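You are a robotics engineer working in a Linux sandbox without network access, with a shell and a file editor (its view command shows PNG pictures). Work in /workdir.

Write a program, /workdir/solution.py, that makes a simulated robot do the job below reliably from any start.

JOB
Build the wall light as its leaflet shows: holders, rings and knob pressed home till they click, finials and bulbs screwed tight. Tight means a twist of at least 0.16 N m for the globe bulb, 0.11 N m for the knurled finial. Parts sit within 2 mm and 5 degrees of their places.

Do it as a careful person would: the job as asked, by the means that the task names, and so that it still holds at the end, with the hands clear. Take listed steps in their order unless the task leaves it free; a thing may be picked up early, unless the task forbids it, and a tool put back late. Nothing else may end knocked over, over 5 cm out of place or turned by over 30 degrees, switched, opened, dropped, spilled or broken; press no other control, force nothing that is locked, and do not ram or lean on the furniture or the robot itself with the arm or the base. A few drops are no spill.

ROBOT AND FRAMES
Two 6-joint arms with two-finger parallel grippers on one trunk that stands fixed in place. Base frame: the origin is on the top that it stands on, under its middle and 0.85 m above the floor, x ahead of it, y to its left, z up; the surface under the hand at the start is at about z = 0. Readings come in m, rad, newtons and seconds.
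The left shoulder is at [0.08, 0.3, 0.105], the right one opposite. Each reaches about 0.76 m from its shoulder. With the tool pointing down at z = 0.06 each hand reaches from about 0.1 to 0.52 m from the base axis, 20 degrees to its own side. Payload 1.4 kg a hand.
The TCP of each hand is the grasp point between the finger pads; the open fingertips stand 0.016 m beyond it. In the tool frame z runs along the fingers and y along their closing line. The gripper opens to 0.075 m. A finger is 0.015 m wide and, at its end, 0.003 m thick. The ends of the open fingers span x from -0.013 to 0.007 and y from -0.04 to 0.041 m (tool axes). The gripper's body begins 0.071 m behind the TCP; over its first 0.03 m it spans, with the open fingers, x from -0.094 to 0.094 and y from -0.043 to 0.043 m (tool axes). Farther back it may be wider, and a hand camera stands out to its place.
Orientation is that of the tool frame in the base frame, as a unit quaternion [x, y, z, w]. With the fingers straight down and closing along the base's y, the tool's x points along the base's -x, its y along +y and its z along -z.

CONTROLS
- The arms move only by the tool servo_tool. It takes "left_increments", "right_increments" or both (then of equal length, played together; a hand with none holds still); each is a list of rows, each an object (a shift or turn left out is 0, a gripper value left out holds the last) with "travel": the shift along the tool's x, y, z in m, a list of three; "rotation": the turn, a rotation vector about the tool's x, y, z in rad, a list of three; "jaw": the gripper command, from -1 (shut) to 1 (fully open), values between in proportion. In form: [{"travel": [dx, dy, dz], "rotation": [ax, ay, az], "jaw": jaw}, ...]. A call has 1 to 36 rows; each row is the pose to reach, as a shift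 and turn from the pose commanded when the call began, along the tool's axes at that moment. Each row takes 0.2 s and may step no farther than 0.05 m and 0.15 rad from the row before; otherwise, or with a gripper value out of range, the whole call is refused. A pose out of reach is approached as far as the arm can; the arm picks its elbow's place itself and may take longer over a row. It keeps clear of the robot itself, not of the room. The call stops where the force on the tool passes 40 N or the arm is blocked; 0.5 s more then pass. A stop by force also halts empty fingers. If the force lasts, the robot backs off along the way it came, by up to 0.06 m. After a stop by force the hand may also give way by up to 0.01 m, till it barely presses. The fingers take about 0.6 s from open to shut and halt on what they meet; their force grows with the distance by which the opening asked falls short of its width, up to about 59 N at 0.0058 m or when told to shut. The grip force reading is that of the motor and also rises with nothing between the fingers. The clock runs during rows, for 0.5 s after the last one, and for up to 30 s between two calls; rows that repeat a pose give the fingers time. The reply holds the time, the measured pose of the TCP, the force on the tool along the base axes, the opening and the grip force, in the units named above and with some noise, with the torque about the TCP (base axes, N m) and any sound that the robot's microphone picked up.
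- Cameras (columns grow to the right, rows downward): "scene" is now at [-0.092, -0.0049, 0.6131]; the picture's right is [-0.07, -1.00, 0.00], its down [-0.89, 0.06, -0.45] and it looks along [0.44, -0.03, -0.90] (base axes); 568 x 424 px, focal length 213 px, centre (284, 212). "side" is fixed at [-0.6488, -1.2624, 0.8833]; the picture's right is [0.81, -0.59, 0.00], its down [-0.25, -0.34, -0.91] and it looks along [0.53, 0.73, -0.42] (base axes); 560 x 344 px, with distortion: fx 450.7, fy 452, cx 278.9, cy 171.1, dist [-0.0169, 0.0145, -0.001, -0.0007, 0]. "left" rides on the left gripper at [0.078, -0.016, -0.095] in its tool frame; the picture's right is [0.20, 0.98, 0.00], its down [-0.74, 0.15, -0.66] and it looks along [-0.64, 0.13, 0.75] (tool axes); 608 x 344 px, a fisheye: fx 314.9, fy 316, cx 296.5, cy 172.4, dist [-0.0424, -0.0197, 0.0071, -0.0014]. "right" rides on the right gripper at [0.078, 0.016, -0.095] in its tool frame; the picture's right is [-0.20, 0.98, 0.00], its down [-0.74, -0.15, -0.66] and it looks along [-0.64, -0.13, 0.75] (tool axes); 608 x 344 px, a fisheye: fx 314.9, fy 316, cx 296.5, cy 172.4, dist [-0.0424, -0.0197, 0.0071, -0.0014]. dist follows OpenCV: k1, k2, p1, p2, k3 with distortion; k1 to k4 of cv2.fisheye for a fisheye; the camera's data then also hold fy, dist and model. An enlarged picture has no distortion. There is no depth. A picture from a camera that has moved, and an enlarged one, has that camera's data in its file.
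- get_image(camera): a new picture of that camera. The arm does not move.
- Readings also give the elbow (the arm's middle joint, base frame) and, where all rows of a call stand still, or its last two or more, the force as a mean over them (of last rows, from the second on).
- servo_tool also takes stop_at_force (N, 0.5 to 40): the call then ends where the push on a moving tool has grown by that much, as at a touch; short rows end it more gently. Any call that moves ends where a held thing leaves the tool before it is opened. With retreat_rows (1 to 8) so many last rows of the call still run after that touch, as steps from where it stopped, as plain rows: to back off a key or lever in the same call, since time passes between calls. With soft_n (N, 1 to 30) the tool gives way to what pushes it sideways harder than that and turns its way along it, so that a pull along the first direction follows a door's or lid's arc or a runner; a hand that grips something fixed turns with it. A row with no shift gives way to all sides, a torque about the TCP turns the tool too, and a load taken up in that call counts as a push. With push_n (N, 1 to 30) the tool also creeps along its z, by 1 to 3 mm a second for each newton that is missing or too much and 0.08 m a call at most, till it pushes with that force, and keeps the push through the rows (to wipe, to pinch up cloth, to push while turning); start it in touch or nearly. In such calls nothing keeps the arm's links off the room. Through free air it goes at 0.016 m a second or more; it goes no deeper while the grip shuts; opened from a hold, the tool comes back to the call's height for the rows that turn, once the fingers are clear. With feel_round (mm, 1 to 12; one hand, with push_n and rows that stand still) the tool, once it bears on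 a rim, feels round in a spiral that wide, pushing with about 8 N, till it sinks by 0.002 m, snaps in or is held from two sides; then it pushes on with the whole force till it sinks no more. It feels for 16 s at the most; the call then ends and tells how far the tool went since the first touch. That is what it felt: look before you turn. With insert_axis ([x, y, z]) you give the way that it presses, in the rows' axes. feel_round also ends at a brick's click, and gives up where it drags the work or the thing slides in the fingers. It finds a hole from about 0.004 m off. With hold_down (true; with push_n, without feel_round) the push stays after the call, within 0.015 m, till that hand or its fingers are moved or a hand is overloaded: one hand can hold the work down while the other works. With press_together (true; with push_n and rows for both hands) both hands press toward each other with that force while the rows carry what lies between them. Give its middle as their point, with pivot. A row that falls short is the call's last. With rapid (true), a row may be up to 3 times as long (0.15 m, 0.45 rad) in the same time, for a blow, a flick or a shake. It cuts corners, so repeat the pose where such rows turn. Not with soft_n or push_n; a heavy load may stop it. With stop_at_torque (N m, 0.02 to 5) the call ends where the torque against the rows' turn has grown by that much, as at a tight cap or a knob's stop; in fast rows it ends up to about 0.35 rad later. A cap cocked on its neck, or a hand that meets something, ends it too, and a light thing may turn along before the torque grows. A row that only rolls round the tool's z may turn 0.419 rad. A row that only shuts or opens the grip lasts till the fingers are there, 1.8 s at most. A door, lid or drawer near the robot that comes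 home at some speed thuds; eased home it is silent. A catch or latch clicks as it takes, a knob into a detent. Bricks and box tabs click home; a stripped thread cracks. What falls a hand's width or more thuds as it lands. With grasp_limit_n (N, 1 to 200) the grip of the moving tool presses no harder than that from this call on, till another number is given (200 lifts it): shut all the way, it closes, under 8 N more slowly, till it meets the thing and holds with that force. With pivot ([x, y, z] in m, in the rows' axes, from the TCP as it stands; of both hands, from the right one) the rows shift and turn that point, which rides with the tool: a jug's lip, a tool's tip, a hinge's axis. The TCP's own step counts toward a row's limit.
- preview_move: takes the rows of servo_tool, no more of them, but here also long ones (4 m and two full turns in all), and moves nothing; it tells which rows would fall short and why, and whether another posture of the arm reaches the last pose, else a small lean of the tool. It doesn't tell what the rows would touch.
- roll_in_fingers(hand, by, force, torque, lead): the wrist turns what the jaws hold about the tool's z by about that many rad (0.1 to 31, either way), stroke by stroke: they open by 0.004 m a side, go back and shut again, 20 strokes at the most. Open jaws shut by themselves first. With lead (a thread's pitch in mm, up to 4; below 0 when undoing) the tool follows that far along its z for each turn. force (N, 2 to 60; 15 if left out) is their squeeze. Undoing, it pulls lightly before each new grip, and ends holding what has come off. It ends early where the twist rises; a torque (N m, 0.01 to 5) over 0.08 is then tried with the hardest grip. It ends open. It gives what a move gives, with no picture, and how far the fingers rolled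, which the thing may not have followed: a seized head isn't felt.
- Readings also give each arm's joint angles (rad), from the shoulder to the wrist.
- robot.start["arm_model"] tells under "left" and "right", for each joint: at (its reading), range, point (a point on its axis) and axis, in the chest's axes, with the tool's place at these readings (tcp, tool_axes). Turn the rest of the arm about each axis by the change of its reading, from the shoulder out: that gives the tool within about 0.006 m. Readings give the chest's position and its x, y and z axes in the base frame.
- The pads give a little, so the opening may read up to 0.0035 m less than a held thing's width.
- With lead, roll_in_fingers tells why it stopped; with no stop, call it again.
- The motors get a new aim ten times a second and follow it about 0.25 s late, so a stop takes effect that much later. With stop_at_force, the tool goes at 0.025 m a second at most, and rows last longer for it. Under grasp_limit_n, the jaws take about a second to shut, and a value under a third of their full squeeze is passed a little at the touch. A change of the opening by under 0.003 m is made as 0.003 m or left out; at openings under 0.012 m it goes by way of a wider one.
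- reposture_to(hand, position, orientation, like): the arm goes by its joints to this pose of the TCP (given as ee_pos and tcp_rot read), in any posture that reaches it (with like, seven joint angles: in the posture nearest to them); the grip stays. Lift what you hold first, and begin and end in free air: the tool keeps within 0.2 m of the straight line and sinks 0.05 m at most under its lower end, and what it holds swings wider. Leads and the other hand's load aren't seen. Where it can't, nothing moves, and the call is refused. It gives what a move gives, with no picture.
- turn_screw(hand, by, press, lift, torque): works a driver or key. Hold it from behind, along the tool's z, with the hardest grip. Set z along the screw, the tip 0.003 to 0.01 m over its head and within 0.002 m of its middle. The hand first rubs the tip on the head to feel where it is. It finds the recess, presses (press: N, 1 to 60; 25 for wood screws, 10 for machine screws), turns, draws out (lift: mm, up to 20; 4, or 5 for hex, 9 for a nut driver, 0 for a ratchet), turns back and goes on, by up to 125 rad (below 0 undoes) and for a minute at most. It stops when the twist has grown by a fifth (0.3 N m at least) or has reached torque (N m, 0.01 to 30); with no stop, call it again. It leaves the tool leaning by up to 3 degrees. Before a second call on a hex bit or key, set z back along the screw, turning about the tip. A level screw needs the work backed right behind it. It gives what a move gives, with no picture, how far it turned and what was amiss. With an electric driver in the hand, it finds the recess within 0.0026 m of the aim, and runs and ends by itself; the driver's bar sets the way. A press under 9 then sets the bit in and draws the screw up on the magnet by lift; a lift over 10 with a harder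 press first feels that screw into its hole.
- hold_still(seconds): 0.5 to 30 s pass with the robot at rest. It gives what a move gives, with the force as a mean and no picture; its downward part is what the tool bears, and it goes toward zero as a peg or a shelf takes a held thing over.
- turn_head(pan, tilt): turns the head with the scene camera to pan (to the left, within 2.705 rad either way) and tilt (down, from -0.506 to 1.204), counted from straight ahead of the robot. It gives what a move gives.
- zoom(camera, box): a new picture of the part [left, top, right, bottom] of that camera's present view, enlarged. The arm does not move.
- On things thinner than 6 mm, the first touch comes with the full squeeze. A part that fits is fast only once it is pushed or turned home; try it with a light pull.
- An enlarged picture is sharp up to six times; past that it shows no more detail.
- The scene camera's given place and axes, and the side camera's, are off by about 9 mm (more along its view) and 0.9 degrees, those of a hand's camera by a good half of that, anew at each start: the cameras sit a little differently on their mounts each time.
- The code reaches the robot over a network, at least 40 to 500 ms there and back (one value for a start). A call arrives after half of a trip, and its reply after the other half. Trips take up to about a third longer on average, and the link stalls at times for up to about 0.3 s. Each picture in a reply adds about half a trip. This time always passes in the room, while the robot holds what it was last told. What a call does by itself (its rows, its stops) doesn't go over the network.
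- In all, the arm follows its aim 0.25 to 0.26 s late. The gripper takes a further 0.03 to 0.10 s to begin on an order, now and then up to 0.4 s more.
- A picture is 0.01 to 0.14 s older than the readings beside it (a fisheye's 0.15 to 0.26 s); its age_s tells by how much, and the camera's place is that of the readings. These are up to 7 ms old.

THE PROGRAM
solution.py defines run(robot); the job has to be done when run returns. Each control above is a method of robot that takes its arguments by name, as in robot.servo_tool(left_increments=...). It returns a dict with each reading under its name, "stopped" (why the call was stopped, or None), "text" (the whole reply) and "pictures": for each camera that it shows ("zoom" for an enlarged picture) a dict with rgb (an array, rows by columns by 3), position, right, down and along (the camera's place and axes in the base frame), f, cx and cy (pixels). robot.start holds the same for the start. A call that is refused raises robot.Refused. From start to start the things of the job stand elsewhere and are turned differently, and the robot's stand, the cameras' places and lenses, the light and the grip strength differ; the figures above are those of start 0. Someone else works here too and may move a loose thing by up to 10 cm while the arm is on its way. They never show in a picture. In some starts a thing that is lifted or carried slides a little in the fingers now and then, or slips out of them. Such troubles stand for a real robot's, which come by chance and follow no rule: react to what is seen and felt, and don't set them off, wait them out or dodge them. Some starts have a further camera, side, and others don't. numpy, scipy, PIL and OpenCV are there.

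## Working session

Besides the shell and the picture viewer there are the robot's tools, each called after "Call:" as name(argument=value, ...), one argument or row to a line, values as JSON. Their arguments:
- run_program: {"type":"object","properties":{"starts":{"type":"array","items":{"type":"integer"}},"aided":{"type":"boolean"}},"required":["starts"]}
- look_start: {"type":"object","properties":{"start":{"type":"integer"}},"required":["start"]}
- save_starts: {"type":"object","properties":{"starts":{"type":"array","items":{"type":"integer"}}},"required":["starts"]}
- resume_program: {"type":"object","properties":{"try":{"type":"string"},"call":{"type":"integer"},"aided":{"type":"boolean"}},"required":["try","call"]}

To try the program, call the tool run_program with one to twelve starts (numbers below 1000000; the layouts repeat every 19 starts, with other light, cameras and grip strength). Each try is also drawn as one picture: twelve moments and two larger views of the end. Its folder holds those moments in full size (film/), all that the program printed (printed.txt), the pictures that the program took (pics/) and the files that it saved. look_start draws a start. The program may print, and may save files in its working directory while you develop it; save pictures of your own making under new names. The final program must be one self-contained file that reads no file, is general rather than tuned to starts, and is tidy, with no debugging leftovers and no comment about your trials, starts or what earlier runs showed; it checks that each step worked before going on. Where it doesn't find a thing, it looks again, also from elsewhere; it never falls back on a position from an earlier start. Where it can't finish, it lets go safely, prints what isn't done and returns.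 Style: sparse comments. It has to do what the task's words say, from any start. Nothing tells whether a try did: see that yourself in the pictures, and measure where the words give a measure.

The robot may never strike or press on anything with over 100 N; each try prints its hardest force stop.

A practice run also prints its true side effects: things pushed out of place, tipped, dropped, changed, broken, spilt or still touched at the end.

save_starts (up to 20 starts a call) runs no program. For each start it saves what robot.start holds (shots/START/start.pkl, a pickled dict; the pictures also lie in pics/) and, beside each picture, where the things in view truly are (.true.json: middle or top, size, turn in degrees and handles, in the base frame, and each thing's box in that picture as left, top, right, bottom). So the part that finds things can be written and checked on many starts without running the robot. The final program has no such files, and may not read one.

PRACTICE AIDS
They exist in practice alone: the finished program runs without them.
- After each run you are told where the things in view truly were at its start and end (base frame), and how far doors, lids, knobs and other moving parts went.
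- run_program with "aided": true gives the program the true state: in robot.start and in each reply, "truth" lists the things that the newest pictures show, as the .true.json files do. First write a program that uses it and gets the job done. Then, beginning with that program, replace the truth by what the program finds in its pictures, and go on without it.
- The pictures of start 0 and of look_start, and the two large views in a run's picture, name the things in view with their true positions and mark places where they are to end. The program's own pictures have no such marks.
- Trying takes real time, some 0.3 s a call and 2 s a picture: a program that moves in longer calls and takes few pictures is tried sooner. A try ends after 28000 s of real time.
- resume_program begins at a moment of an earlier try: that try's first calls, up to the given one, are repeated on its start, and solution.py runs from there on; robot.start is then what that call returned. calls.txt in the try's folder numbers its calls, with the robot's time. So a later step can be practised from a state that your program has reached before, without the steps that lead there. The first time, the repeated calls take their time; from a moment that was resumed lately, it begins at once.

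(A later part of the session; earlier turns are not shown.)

View /workdir/tmp/a.png

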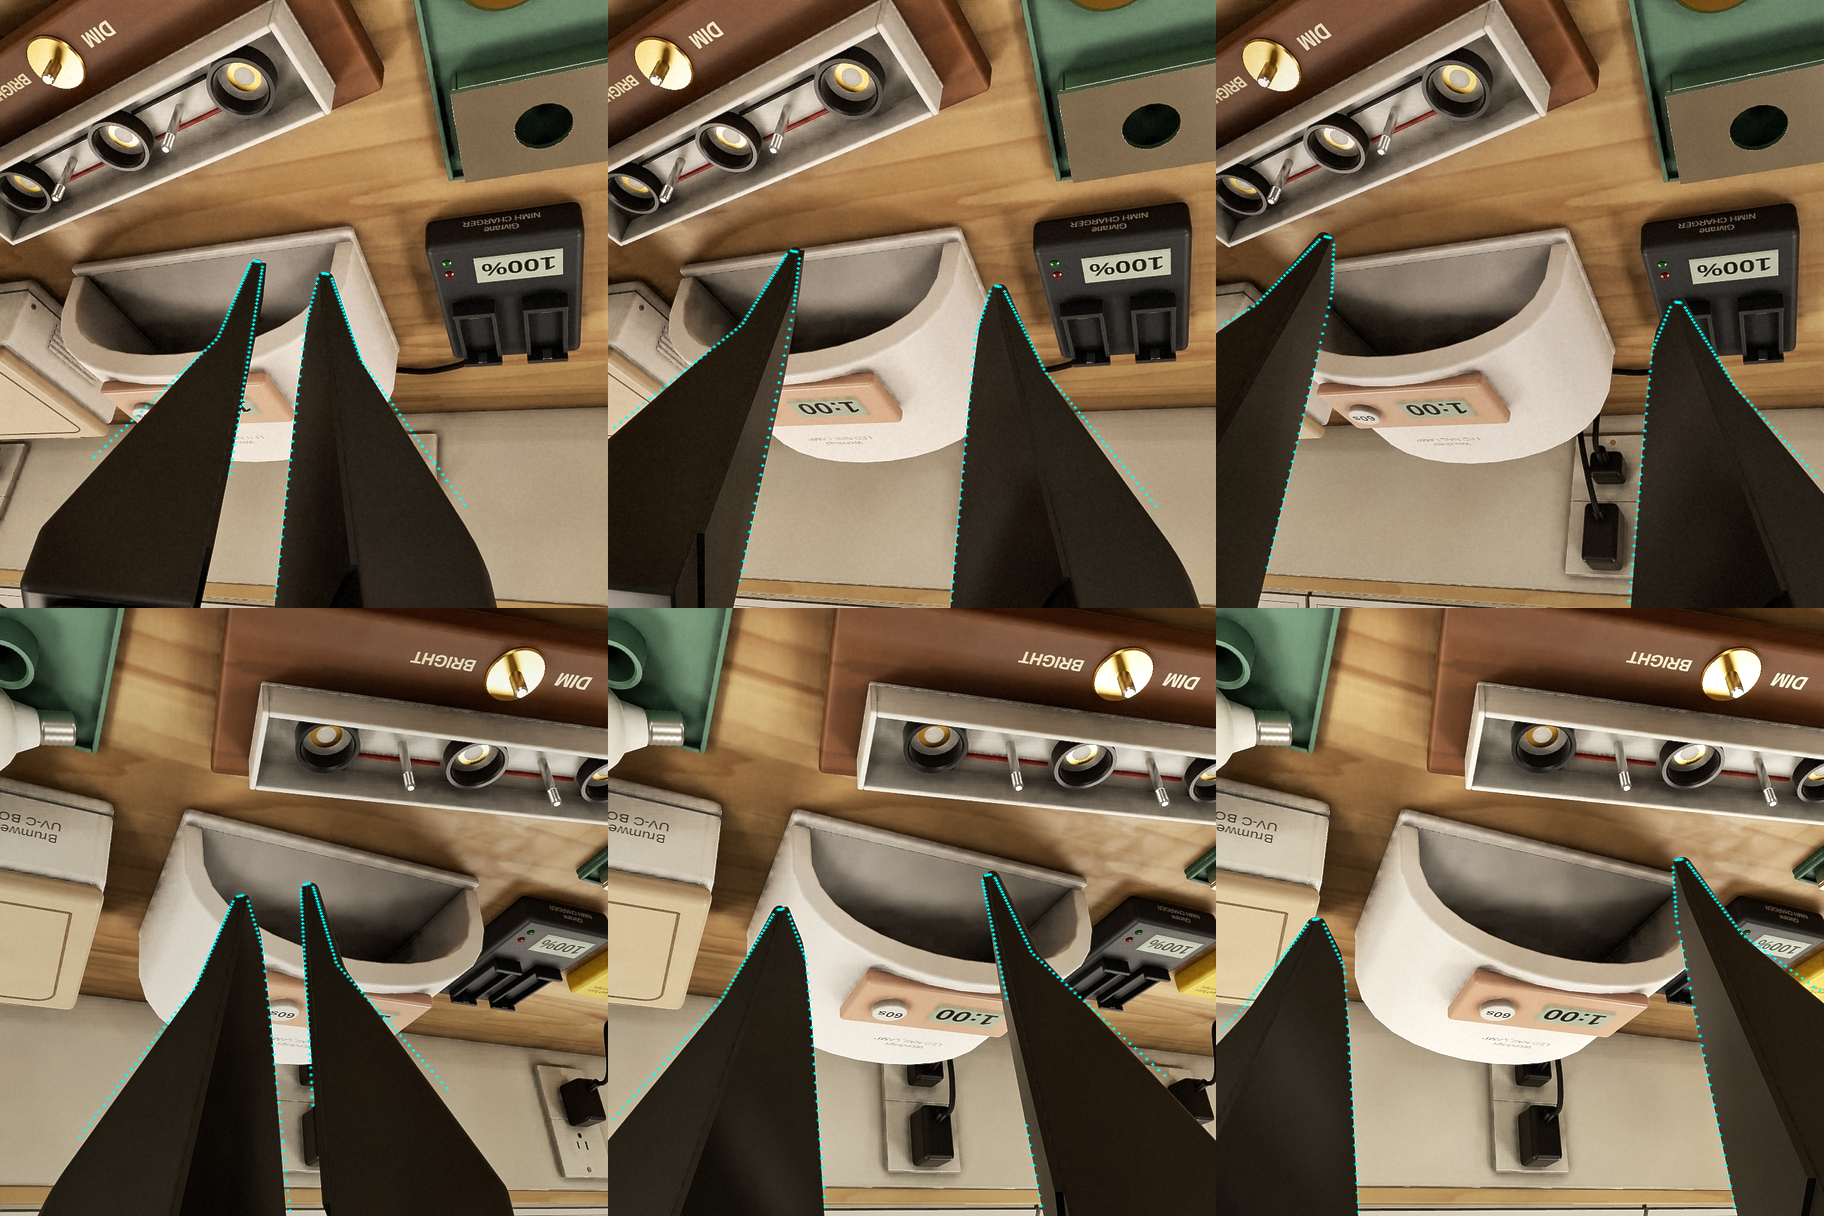

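```bash
cd /workdir && ls && wc -l src/*.py *.py
```

```text
ba.py
dev_base.py
dv.py
exp.py
mont.py
pics
runs
shots
show.py
solution.py
src
start0
t_board.py
t_board2.py
t_board3.py
t_cal.py
t_cal2.py
t_cal3.py
t_fing.py
t_grip.py
t_kin.py
tmp
  156 src/a_geom.py
  304 src/b_vision.py
   30 ba.py
   61 dev_base.py
   25 dv.py
   40 exp.py
   15 mont.py
   11 show.py
  258 solution.py
   23 t_board.py
   13 t_board2.py
    8 t_board3.py
    7 t_cal.py
   20 t_cal2.py
   32 t_cal3.py
   24 t_fing.py
   14 t_grip.py
   19 t_kin.py
 1060 total
```

```bash
cd /workdir && cat src/a_geom.py src/b_vision.py
```

```text
"""Builds the three-lamp wall light of the leaflet with a two-armed robot."""
import math
import cv2
import numpy as np
from scipy.spatial.transform import Rotation

EX, EY, EZ = np.eye(3)
RAD = math.pi / 180


# ---------------------------------------------------------------- geometry

def vec(*v):
    return np.array(v, float)


def norm(v):
    return math.sqrt(float(np.dot(v, v)))


def unit(v):
    return np.asarray(v, float) / (norm(v) + 1e-12)


def cross(a, b):
    return np.array([a[1] * b[2] - a[2] * b[1], a[2] * b[0] - a[0] * b[2], a[0] * b[1] - a[1] * b[0]])


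def rot(v):
    return cv2.Rodrigues(np.asarray(v, float))[0]


def rotvec(R):
    return Rotation.from_matrix(R[:3, :3]).as_rotvec()


def pose(R=None, p=None):
    T = np.eye(4)
    if R is not None:
        T[:3, :3] = R
    if p is not None:
        T[:3, 3] = p
    return T


def shift(x=0.0, y=0.0, z=0.0):
    return pose(p=(x, y, z))


def spin(angle):
    return pose(rot(EZ * angle))


def inv(T):
    return pose(T[:3, :3].T, -T[:3, :3].T @ T[:3, 3])


def apply(T, points):
    return np.asarray(points) @ T[:3, :3].T + T[:3, 3]


def twist(v):
    return pose(rot(v[3:]), v[:3])


def untwist(T):
    return np.r_[T[:3, 3], rotvec(T)]


def between(a, b):
    """The shortest rotation that takes direction a to direction b."""
    axis = cross(a, b)
    return rot(unit(axis) * math.atan2(norm(axis), np.dot(a, b)))


def angle_of(a, b):
    return math.atan2(norm(cross(a, b)), np.dot(a, b))


def wrap(angle, period=2 * math.pi):
    return (angle + period / 2) % period - period / 2


def heading(angle):
    return vec(math.cos(angle), math.sin(angle), 0)


def along_axis(axis, p):
    """A frame at p whose z is the given axis."""
    axis = unit(axis)
    x = unit(cross(EY if abs(axis[1]) < 0.9 else EX, axis))
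    return pose(np.c_[x, cross(axis, x), axis], p)


def blend(A, B, s):
    return pose(A[:3, :3] @ rot(s * rotvec(A[:3, :3].T @ B[:3, :3])), A[:3, 3] + s * (B[:3, 3] - A[:3, 3]))


# -------------------------------------------------------------- kinematics

class Chain:
    """One arm: waist, three pitch joints, a sideways wrist joint and the roll."""
    UPPER, FORE, FORE_RISE, WRIST, TOOL, CRANK, OFFSET = 0.264, 0.245, 0.06, 0.074, 0.1663, 0.044, 0.02

    def __init__(self, model, chest):
        used = [0, 1, 3, 4, 5, 6]
        self.base = vec(*model['point'][0][:2], model['point'][1][2]) + chest
        self.side = -model['axis'][0][2]
        self.low, self.high = np.array(model['range'])[used].T
        self.used = used

    def frames(self, q):
        """Shoulder, elbow, the two wrist points and the tool's pose."""
        out, lateral = heading(-self.side * q[0]), heading(math.pi / 2 - self.side * q[0])
        link = lambda a: out * math.sin(a) + EZ * math.cos(a)
        shoulder = self.base + out * self.OFFSET
        elbow = shoulder + self.UPPER * link(q[1])
        wrist = elbow + self.FORE * link(q[1] + q[2]) + self.FORE_RISE * link(q[1] + q[2] - math.pi / 2)
        pitch = q[1] + q[2] + q[3]
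        centre = wrist + self.WRIST * link(pitch)
        swing, roll = self.side * (q[4] - math.pi / 2), -self.side * q[5]
        z = link(pitch) * math.cos(swing) + lateral * math.sin(swing)
        x0 = link(pitch + math.pi / 2)
        x = x0 * math.cos(roll) + cross(z, x0) * math.sin(roll)
        return shoulder, elbow, wrist, centre, pose(np.c_[x, cross(z, x), z], centre + self.TOOL * z + self.CRANK * x)

    def fk(self, q):
        return self.frames(q)[4]

    def ik(self, T):
        x, z = T[:3, 0], T[:3, 2]
        w = T[:3, 3] - self.TOOL * z - self.CRANK * x - self.base
        azimuth = math.atan2(w[1], w[0])
        out, lateral = heading(azimuth), heading(azimuth + math.pi / 2)
        swing = math.asin(max(-1, min(1, z @ lateral)))
        pitch = math.atan2(z @ out, z[2]) % (2 * math.pi)
        r = math.hypot(w[0], w[1]) - self.OFFSET - self.WRIST * math.sin(pitch)
        h = w[2] - self.WRIST * math.cos(pitch)
        fore, reach = math.hypot(self.FORE, self.FORE_RISE), math.hypot(r, h)
        c = (reach ** 2 - self.UPPER ** 2 - fore ** 2) / (2 * self.UPPER * fore)
        if abs(c) > 1:
            return None
        bend = math.acos(c)
        q1 = math.atan2(r, h) - math.atan2(fore * math.sin(bend), self.UPPER + fore * c)
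        q2 = bend + math.atan2(self.FORE_RISE, self.FORE)
        x0 = out * math.cos(pitch) - EZ * math.sin(pitch)
        roll = math.atan2(x @ cross(z, x0), x @ x0)
        return vec(-self.side * azimuth, q1, q2, pitch - q1 - q2, self.side * swing + math.pi / 2, -self.side * roll)

    def margin(self, q):
        return -1.0 if q is None else min((q - self.low).min(), (self.high - q).min())


def tool_pose(p, yaw, lean=0.0):
    """Fingers down, the camera looking along yaw; lean tips the fingers that way."""
    return pose(rot(EZ * yaw) @ rot(EY * (math.pi - lean)), p)


# ------------------------------------------------------------------ vision

GREY, BLUE, GREEN, RED = vec(.33, .34, .33), vec(0, 0, 1), vec(0, 1, 0), vec(1, 0, 0)
WARM, REDDISH, ANY = vec(.6, .4, -1), vec(1, -1, 0), vec(0, 0, 0)


def camera_pose(picture):
    u, _, v = np.linalg.svd(np.c_[picture['right'], picture['down'], picture['along']])
    return pose(u @ v, picture['position'])


class View:
    """A pinhole picture; T is the best guess of the camera's pose."""

    def __init__(self, picture):
        self.rgb = picture['rgb']
        self.f, self.centre = picture['f'], vec(picture['cx'] - 0.5, picture['cy'] - 0.5)
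        self.T = self.told = camera_pose(picture)
        self.size = vec(self.rgb.shape[1], self.rgb.shape[0])
        self.blocked = np.zeros(self.rgb.shape[:2], np.uint8)
        self.layers = {}

    def tone(self, blur=0.8):
        if blur not in self.layers:
            self.layers[blur] = cv2.GaussianBlur(np.log(self.rgb.astype(np.float32) + 25), (0, 0), blur)
        return self.layers[blur]

    def response(self, cue, slack):
        """For 16 directions: is there an edge of this cue within slack pixels? At half size."""
        key = tuple(cue), slack
        if key not in self.layers:
            gx, gy = (cv2.Sobel(self.tone(), cv2.CV_32F, *d, scale=0.25) for d in ((1, 0), (0, 1)))
            if cue.any():
                gx, gy = gx @ cue.astype(np.float32), gy @ cue.astype(np.float32)
            else:
                k = (gx * gx + gy * gy).argmax(2)[..., None]
                gx, gy = np.take_along_axis(gx, k, 2)[..., 0], np.take_along_axis(gy, k, 2)[..., 0]
            size, way = cv2.cartToPolar(gx, gy)
            size = np.clip((size - 0.04) / 0.16, 0, 1) * (self.blocked == 0)
            disc = cv2.getStructuringElement(cv2.MORPH_ELLIPSE, (2 * slack + 1,) * 2)
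            maps = []
            for k in range(16):
                agree = np.cos(way - np.float32(k * math.pi / 8))
                m = (255 * size * np.clip(((agree if cue.any() else abs(agree)) - 0.85) / 0.1, 0, 1)).astype(np.uint8)
                maps.append(cv2.blur(cv2.dilate(m, disc), (slack | 1,) * 2)[::2, ::2])
            self.layers[key] = np.array(maps)
        return self.layers[key]

    def pixels(self, points):
        points = np.asarray(points)
        return self.f * points[..., :2] / np.maximum(points[..., 2:], 1e-4) + self.centre

    def project(self, points):
        return self.pixels(apply(inv(self.T), points))

    def rays(self, uv):
        xy = (np.asarray(uv, float) - self.centre) / self.f
        return np.concatenate([xy, np.ones(xy.shape[:-1] + (1,))], -1)

    def on_level(self, uv, z):
        d = self.rays(uv) @ self.T[:3, :3].T
        return self.T[:3, 3] + d * ((z - self.T[2, 3]) / d[..., 2:])

    def usable(self, uv, border=3):
        ok = ((uv >= border) & (uv < self.size - 1 - border)).all(-1)
        ij = np.where(ok[..., None], uv, 0).astype(int)
        return ok & (self.blocked[ij[..., 1], ij[..., 0]] == 0)


def sample(image, uv):
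    uv = np.asarray(uv, np.float32)
    return cv2.remap(image, uv[..., 0], uv[..., 1], cv2.INTER_LINEAR, borderMode=cv2.BORDER_REPLICATE)


class Shape:
    """Edges to look for and the solids that may hide them. An edge's cue is the colour mix that rises inwards."""

    def __init__(self):
        self.fixed, self.turned, self.solids = [], [], []

    def line(self, a, b, inward, cue, step=0.002, side=0):
        """With side 1 or -1 an edge counts only when seen from its outer or inner side."""
        a, b = vec(*a), vec(*b)
        n = max(2, int(norm(b - a) / step))
        inward = np.tile(vec(*inward), (n, 1))
        self.fixed.append((a + np.outer((np.arange(n) + 0.5) / n, b - a), np.tile(unit(b - a), (n, 1)),
                           inward, np.tile(cue, (n, 1)), -side * inward))
        return self

    def oblong(self, half_x, half_y, z, cue, y=0.0, trim=0.002, side=0):
        for s in (-1, 1):
            self.line((trim - half_x, y + s * half_y, z), (half_x - trim, y + s * half_y, z), -s * EY, cue, 0.0025, side)
            self.line((s * half_x, y + trim - half_y, z), (s * half_x, y + half_y - trim, z), -s * EX, cue, 0.0012, side)
        return self

    def circle(self, r, z, cue, at=(0, 0), n=48, side=0, face=0):
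        """With face 1 or -1 it counts only when seen from above or below."""
        a = np.linspace(0, 2 * math.pi, n, endpoint=False)
        out = np.c_[np.cos(a), np.sin(a), 0 * a]
        self.fixed.append((vec(*at, z) + r * out, np.c_[-out[:, 1], out[:, 0], 0 * a], -out, np.tile(cue, (n, 1)),
                           side * out + face * EZ))
        return self

    def outline(self, profile, cue, at=(0, 0), step=0.0012):
        """The silhouette of a round body with the given (radius, height) profile."""
        self.turned.append((np.array(profile, float), cue, vec(*at, 0), step))
        return self

    def block(self, low, high):
        self.solids.append(('block', vec(*low), vec(*high)))
        return self

    def tube(self, inner, outer, low, high, at=(0, 0)):
        self.solids.append(('tube', vec(*at), inner, outer, low, high))
        return self

    def ball(self, r, z, at=(0, 0)):
        self.solids.append(('ball', vec(*at, z), r))
        return self

    def add(self, other, x=0.0, y=0.0, z=0.0, edges=True):
        d = vec(x, y, z)
        if edges:
            self.fixed += [(g[0] + d,) + g[1:] for g in other.fixed]
            self.turned += [(profile + (0, z), c, at + (x, y, 0), step) for profile, c, at, step in other.turned]
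        for s in other.solids:
            self.solids.append((s[0], s[1] + d, s[2] + d) if s[0] == 'block' else (s[0], s[1] + d, s[2])
                               if s[0] == 'ball' else (s[0], s[1] + d[:2], s[2], s[3], s[4] + z, s[5] + z))
        return self

    def hides(self, points, eye):
        rays = eye - points
        length = np.linalg.norm(rays, axis=1)
        rays = rays / length[:, None] + 1e-9
        hidden = np.zeros(len(points), bool)
        slack = 0.0003

        def slab(low, high, axis):
            a, b = (low + slack - points[:, axis]) / rays[:, axis], (high - slack - points[:, axis]) / rays[:, axis]
            return np.minimum(a, b), np.maximum(a, b)

        def within(centre, r):
            o, d = points[:, :len(centre)] - centre, rays[:, :len(centre)]
            a, b = (d * d).sum(1), (o * d).sum(1)
            disc = b * b - a * ((o * o).sum(1) - r * r)
            root = np.sqrt(np.maximum(disc, 0))
            return np.where(disc > 0, (-b - root) / a, 9), np.where(disc > 0, (-b + root) / a, -9)

        for s in self.solids:
            if s[0] == 'block':
                spans = [slab(s[1][k], s[2][k], k) for k in range(3)]
            elif s[0] == 'ball':
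                spans = [within(s[1], s[2] - slack)]
            else:
                spans = [slab(s[4], s[5], 2), within(s[1], s[3] - slack)]
            first = np.max([a for a, _ in spans] + [0 * length], 0)
            last = np.min([b for _, b in spans] + [length], 0)
            hit = last > first
            if s[0] == 'tube' and s[2] > 0:
                a, b = within(s[1], s[2] + slack)
                hit &= (first < a) | (last > b)
            hidden |= hit
        return hidden

    def edges(self, eye):
        """Points, tangents, inward directions and cues of the edges seen from eye."""
        groups = list(self.fixed)
        for profile, cue, at, step in self.turned:
            e = eye - at
            far, bearing = math.hypot(e[0], e[1]) + 1e-9, math.atan2(e[1], e[0])
            for (r0, z0), (r1, z1) in zip(profile[:-1], profile[1:]):
                span = math.hypot(r1 - r0, z1 - z0)
                nr, nz = (z1 - z0) / span, (r0 - r1) / span
                c = (nr * r0 - nz * (e[2] - z0)) / (nr * far + 1e-12)
                if abs(c) >= 0.995:
                    continue
                n = max(1, round(span / step))
                s = (np.arange(n)[:, None] + 0.5) / n
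                for a in (bearing + math.acos(c), bearing - math.acos(c)):
                    out = heading(a)
                    groups.append((at + out * (r0 + s * (r1 - r0)) + EZ * (z0 + s * (z1 - z0)),
                                   np.tile(unit(out * (r1 - r0) + EZ * (z1 - z0)), (n, 1)),
                                   np.tile(-out * nr - EZ * nz, (n, 1)), np.tile(cue, (n, 1)), np.zeros((n, 3))))
        points, tangents, inward, cues, facing = (np.concatenate(g) for g in zip(*groups))
        seen = (((eye - points) * facing).sum(1) >= 0) & ~self.hides(points, eye)
        return points[seen], tangents[seen], inward[seen], cues[seen]


class Trace:
    """The visible edges of a shape in a picture; C is the shape's pose in the camera's frame."""

    def __init__(self, view, shape, C, cover=None, clip=True):
        eye = inv(C)[:3, 3]
        points, tangents, inward, cues = shape.edges(eye)
        inside = apply(C, points)
        uv = view.pixels(inside)
        keep = inside[:, 2] > 0.02
        if clip:
            keep &= view.usable(uv)
        for other, D in cover or ():
            keep &= ~other.hides(apply(inv(D), inside), inv(D)[:3, 3])
        t = view.pixels(apply(C, points + 1e-4 * tangents)) - uv
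        normal = np.c_[-t[:, 1], t[:, 0]] / (np.linalg.norm(t, axis=1)[:, None] + 1e-12)
        normal *= np.where(((view.pixels(apply(C, points + 1e-4 * inward)) - uv) * normal).sum(1) < 0, -1, 1)[:, None]
        self.view, self.total = view, len(points)
        self.points, self.uv, self.normal, self.cues = points[keep], uv[keep], normal[keep], cues[keep]

    def search(self, reach):
        """Offsets along the normals to the likeliest edges, and their contrast."""
        steps = np.arange(-math.ceil(reach) - 2, math.ceil(reach) + 3, 1.0)
        along = np.c_[self.normal[:, 1], -self.normal[:, 0]]
        grid = self.uv[:, None] + steps[None, :, None] * self.normal[:, None]
        tone = self.view.tone()
        rows = sum(sample(tone, grid + k * along[:, None]) for k in (-1.2, 0, 1.2)) / 3
        rise = rows[:, 2:] - rows[:, :-2]
        free = ~self.cues.any(1)
        g = np.where(free[:, None], 0.6 * np.linalg.norm(rise, axis=2), np.einsum('nsc,nc->ns', rise, self.cues))
        g = g * self.view.usable(grid[:, 1:-1], 0)
        peak = (g[:, 1:-1] >= g[:, :-2]) & (g[:, 1:-1] > g[:, 2:])
        score = np.sqrt(np.clip(g[:, 1:-1], 0, 0.4)) * peak * np.exp(-0.5 * (steps[2:-2] / reach) ** 2)
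        k, i = score.argmax(1), np.arange(len(g))
        a, b, c = g[i, k], g[i, k + 1], g[i, k + 2]
        offset = steps[k + 2] + np.clip(0.5 * (a - c) / np.minimum(a - 2 * b + c, -1e-6), -1, 1)
        return offset, np.where(score[i, k] > 0, b, 0)

    def slopes(self, C):
        """How the edges move along their normals as the shape shifts and turns in its own frame."""
        p = apply(C, self.points)
        n = self.view.f / p[:, 2:] * np.c_[self.normal, -(self.normal * p[:, :2]).sum(1) / p[:, 2]] @ C[:3, :3]
        return np.c_[n, np.cross(self.points, n)]


def seek(view, shape, C, spread, cover=None, tries=3000, best=4):
    """The likeliest poses near C; spread's columns are the twists by which C may be off."""
    trace = Trace(view, shape, C, cover, clip=False)
    if len(trace.points) < 8:
        return []
    rng = np.random.default_rng(len(trace.points))
    pick = rng.permutation(len(trace.points))[:260]
    points, cues = trace.points[pick].astype(np.float32), trace.cues[pick]
    ways = np.round(np.arctan2(trace.normal[pick, 1], trace.normal[pick, 0]) / (math.pi / 8)).astype(int) % 16
    kinds, kind = np.unique(cues, axis=0, return_inverse=True)
    moves = np.sqrt(np.median(((trace.slopes(C) @ spread) ** 2).sum(1)))

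    def score(twists, slack):
        R = (C[:3, :3] @ Rotation.from_rotvec(twists[:, 3:]).as_matrix()).astype(np.float32)
        uv = view.pixels(points @ R.transpose(0, 2, 1) + apply(C, twists[:, :3]).astype(np.float32)[:, None])
        seen = view.usable(uv)
        ij = (np.where(seen[..., None], uv + 1, 0) / 2).astype(int)
        maps = np.array([view.response(c, slack) for c in kinds])
        hits = maps[kind.ravel(), ways, ij[..., 1], ij[..., 0]] / 255
        return np.where(seen, hits, 0.25).mean(1)

    z = rng.normal(size=(tries, spread.shape[1]))
    z[0] = 0
    scale = 1.0
    for count in (40, 20, 10, best):
        slack = min((2, 4, 8), key=lambda s: abs(s - 0.3 * moves * scale))
        value = score(z @ spread.T, slack) - 0.003 * (z * z).sum(1)
        kept = []
        for i in np.argsort(-value)[:600]:
            if not kept or ((z[kept] - z[i]) ** 2).sum(1).min() > 0.1:
                kept.append(i)
                if len(kept) == count:
                    break
        leaders = z[kept]
        scale *= 0.42
        z = np.r_[leaders, np.repeat(leaders, tries // (2 * len(kept)), 0)]
        z[len(kept):] += scale * rng.normal(size=z[len(kept):].shape)
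    return [C @ twist(spread @ v) for v in leaders]


class Fit:
    """A shape's pose C in the camera's frame, drawn to the picture's edges but held near a guess."""

    def __init__(self, view, shape, C, guess, spread, cover=None, reaches=(7, 5, 3, 2, 2)):
        self.view, self.C, self.quality, self.count, self.info = view, C, 0.0, 0, np.zeros((6, 6))
        stiffness = np.linalg.inv(spread @ spread.T + 1e-13 * np.eye(6))
        for reach in reaches:
            trace = Trace(view, shape, self.C, cover)
            if len(trace.points) < 12:
                self.quality = 0.0
                return
            offset, contrast = trace.search(reach)
            J, away, step = trace.slopes(self.C), untwist(inv(guess) @ self.C), np.zeros(6)
            sure = np.clip((contrast - 0.03) / 0.1, 0, 1) * 2 / reach
            for _ in range(4):
                weight = sure / (1 + ((offset - J @ step) / (0.3 * reach)) ** 2) ** 2
                self.info = J.T @ (J * weight[:, None])
                step = np.linalg.solve(self.info + stiffness, J.T @ (weight * offset) - stiffness @ away)
            self.C = self.C @ twist(step)
            good = (abs(offset - J @ step) < 1.2) & (contrast > 0.05)
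            self.quality, self.count = good.sum() / max(len(good), 0.35 * trace.total), int(good.sum())
        self.T = view.T @ self.C


def find(view, shape, T, spread, cover=None, tries=3000, best=4):
    """The best fit of a shape thought to be at T, or None."""
    C = inv(view.T) @ T
    fits = [Fit(view, shape, D, C, spread, cover) for D in seek(view, shape, C, spread, cover, tries, best) + [C]]
    fit = max(fits, key=lambda f: f.quality)
    return fit if fit.quality > 0 else None
```

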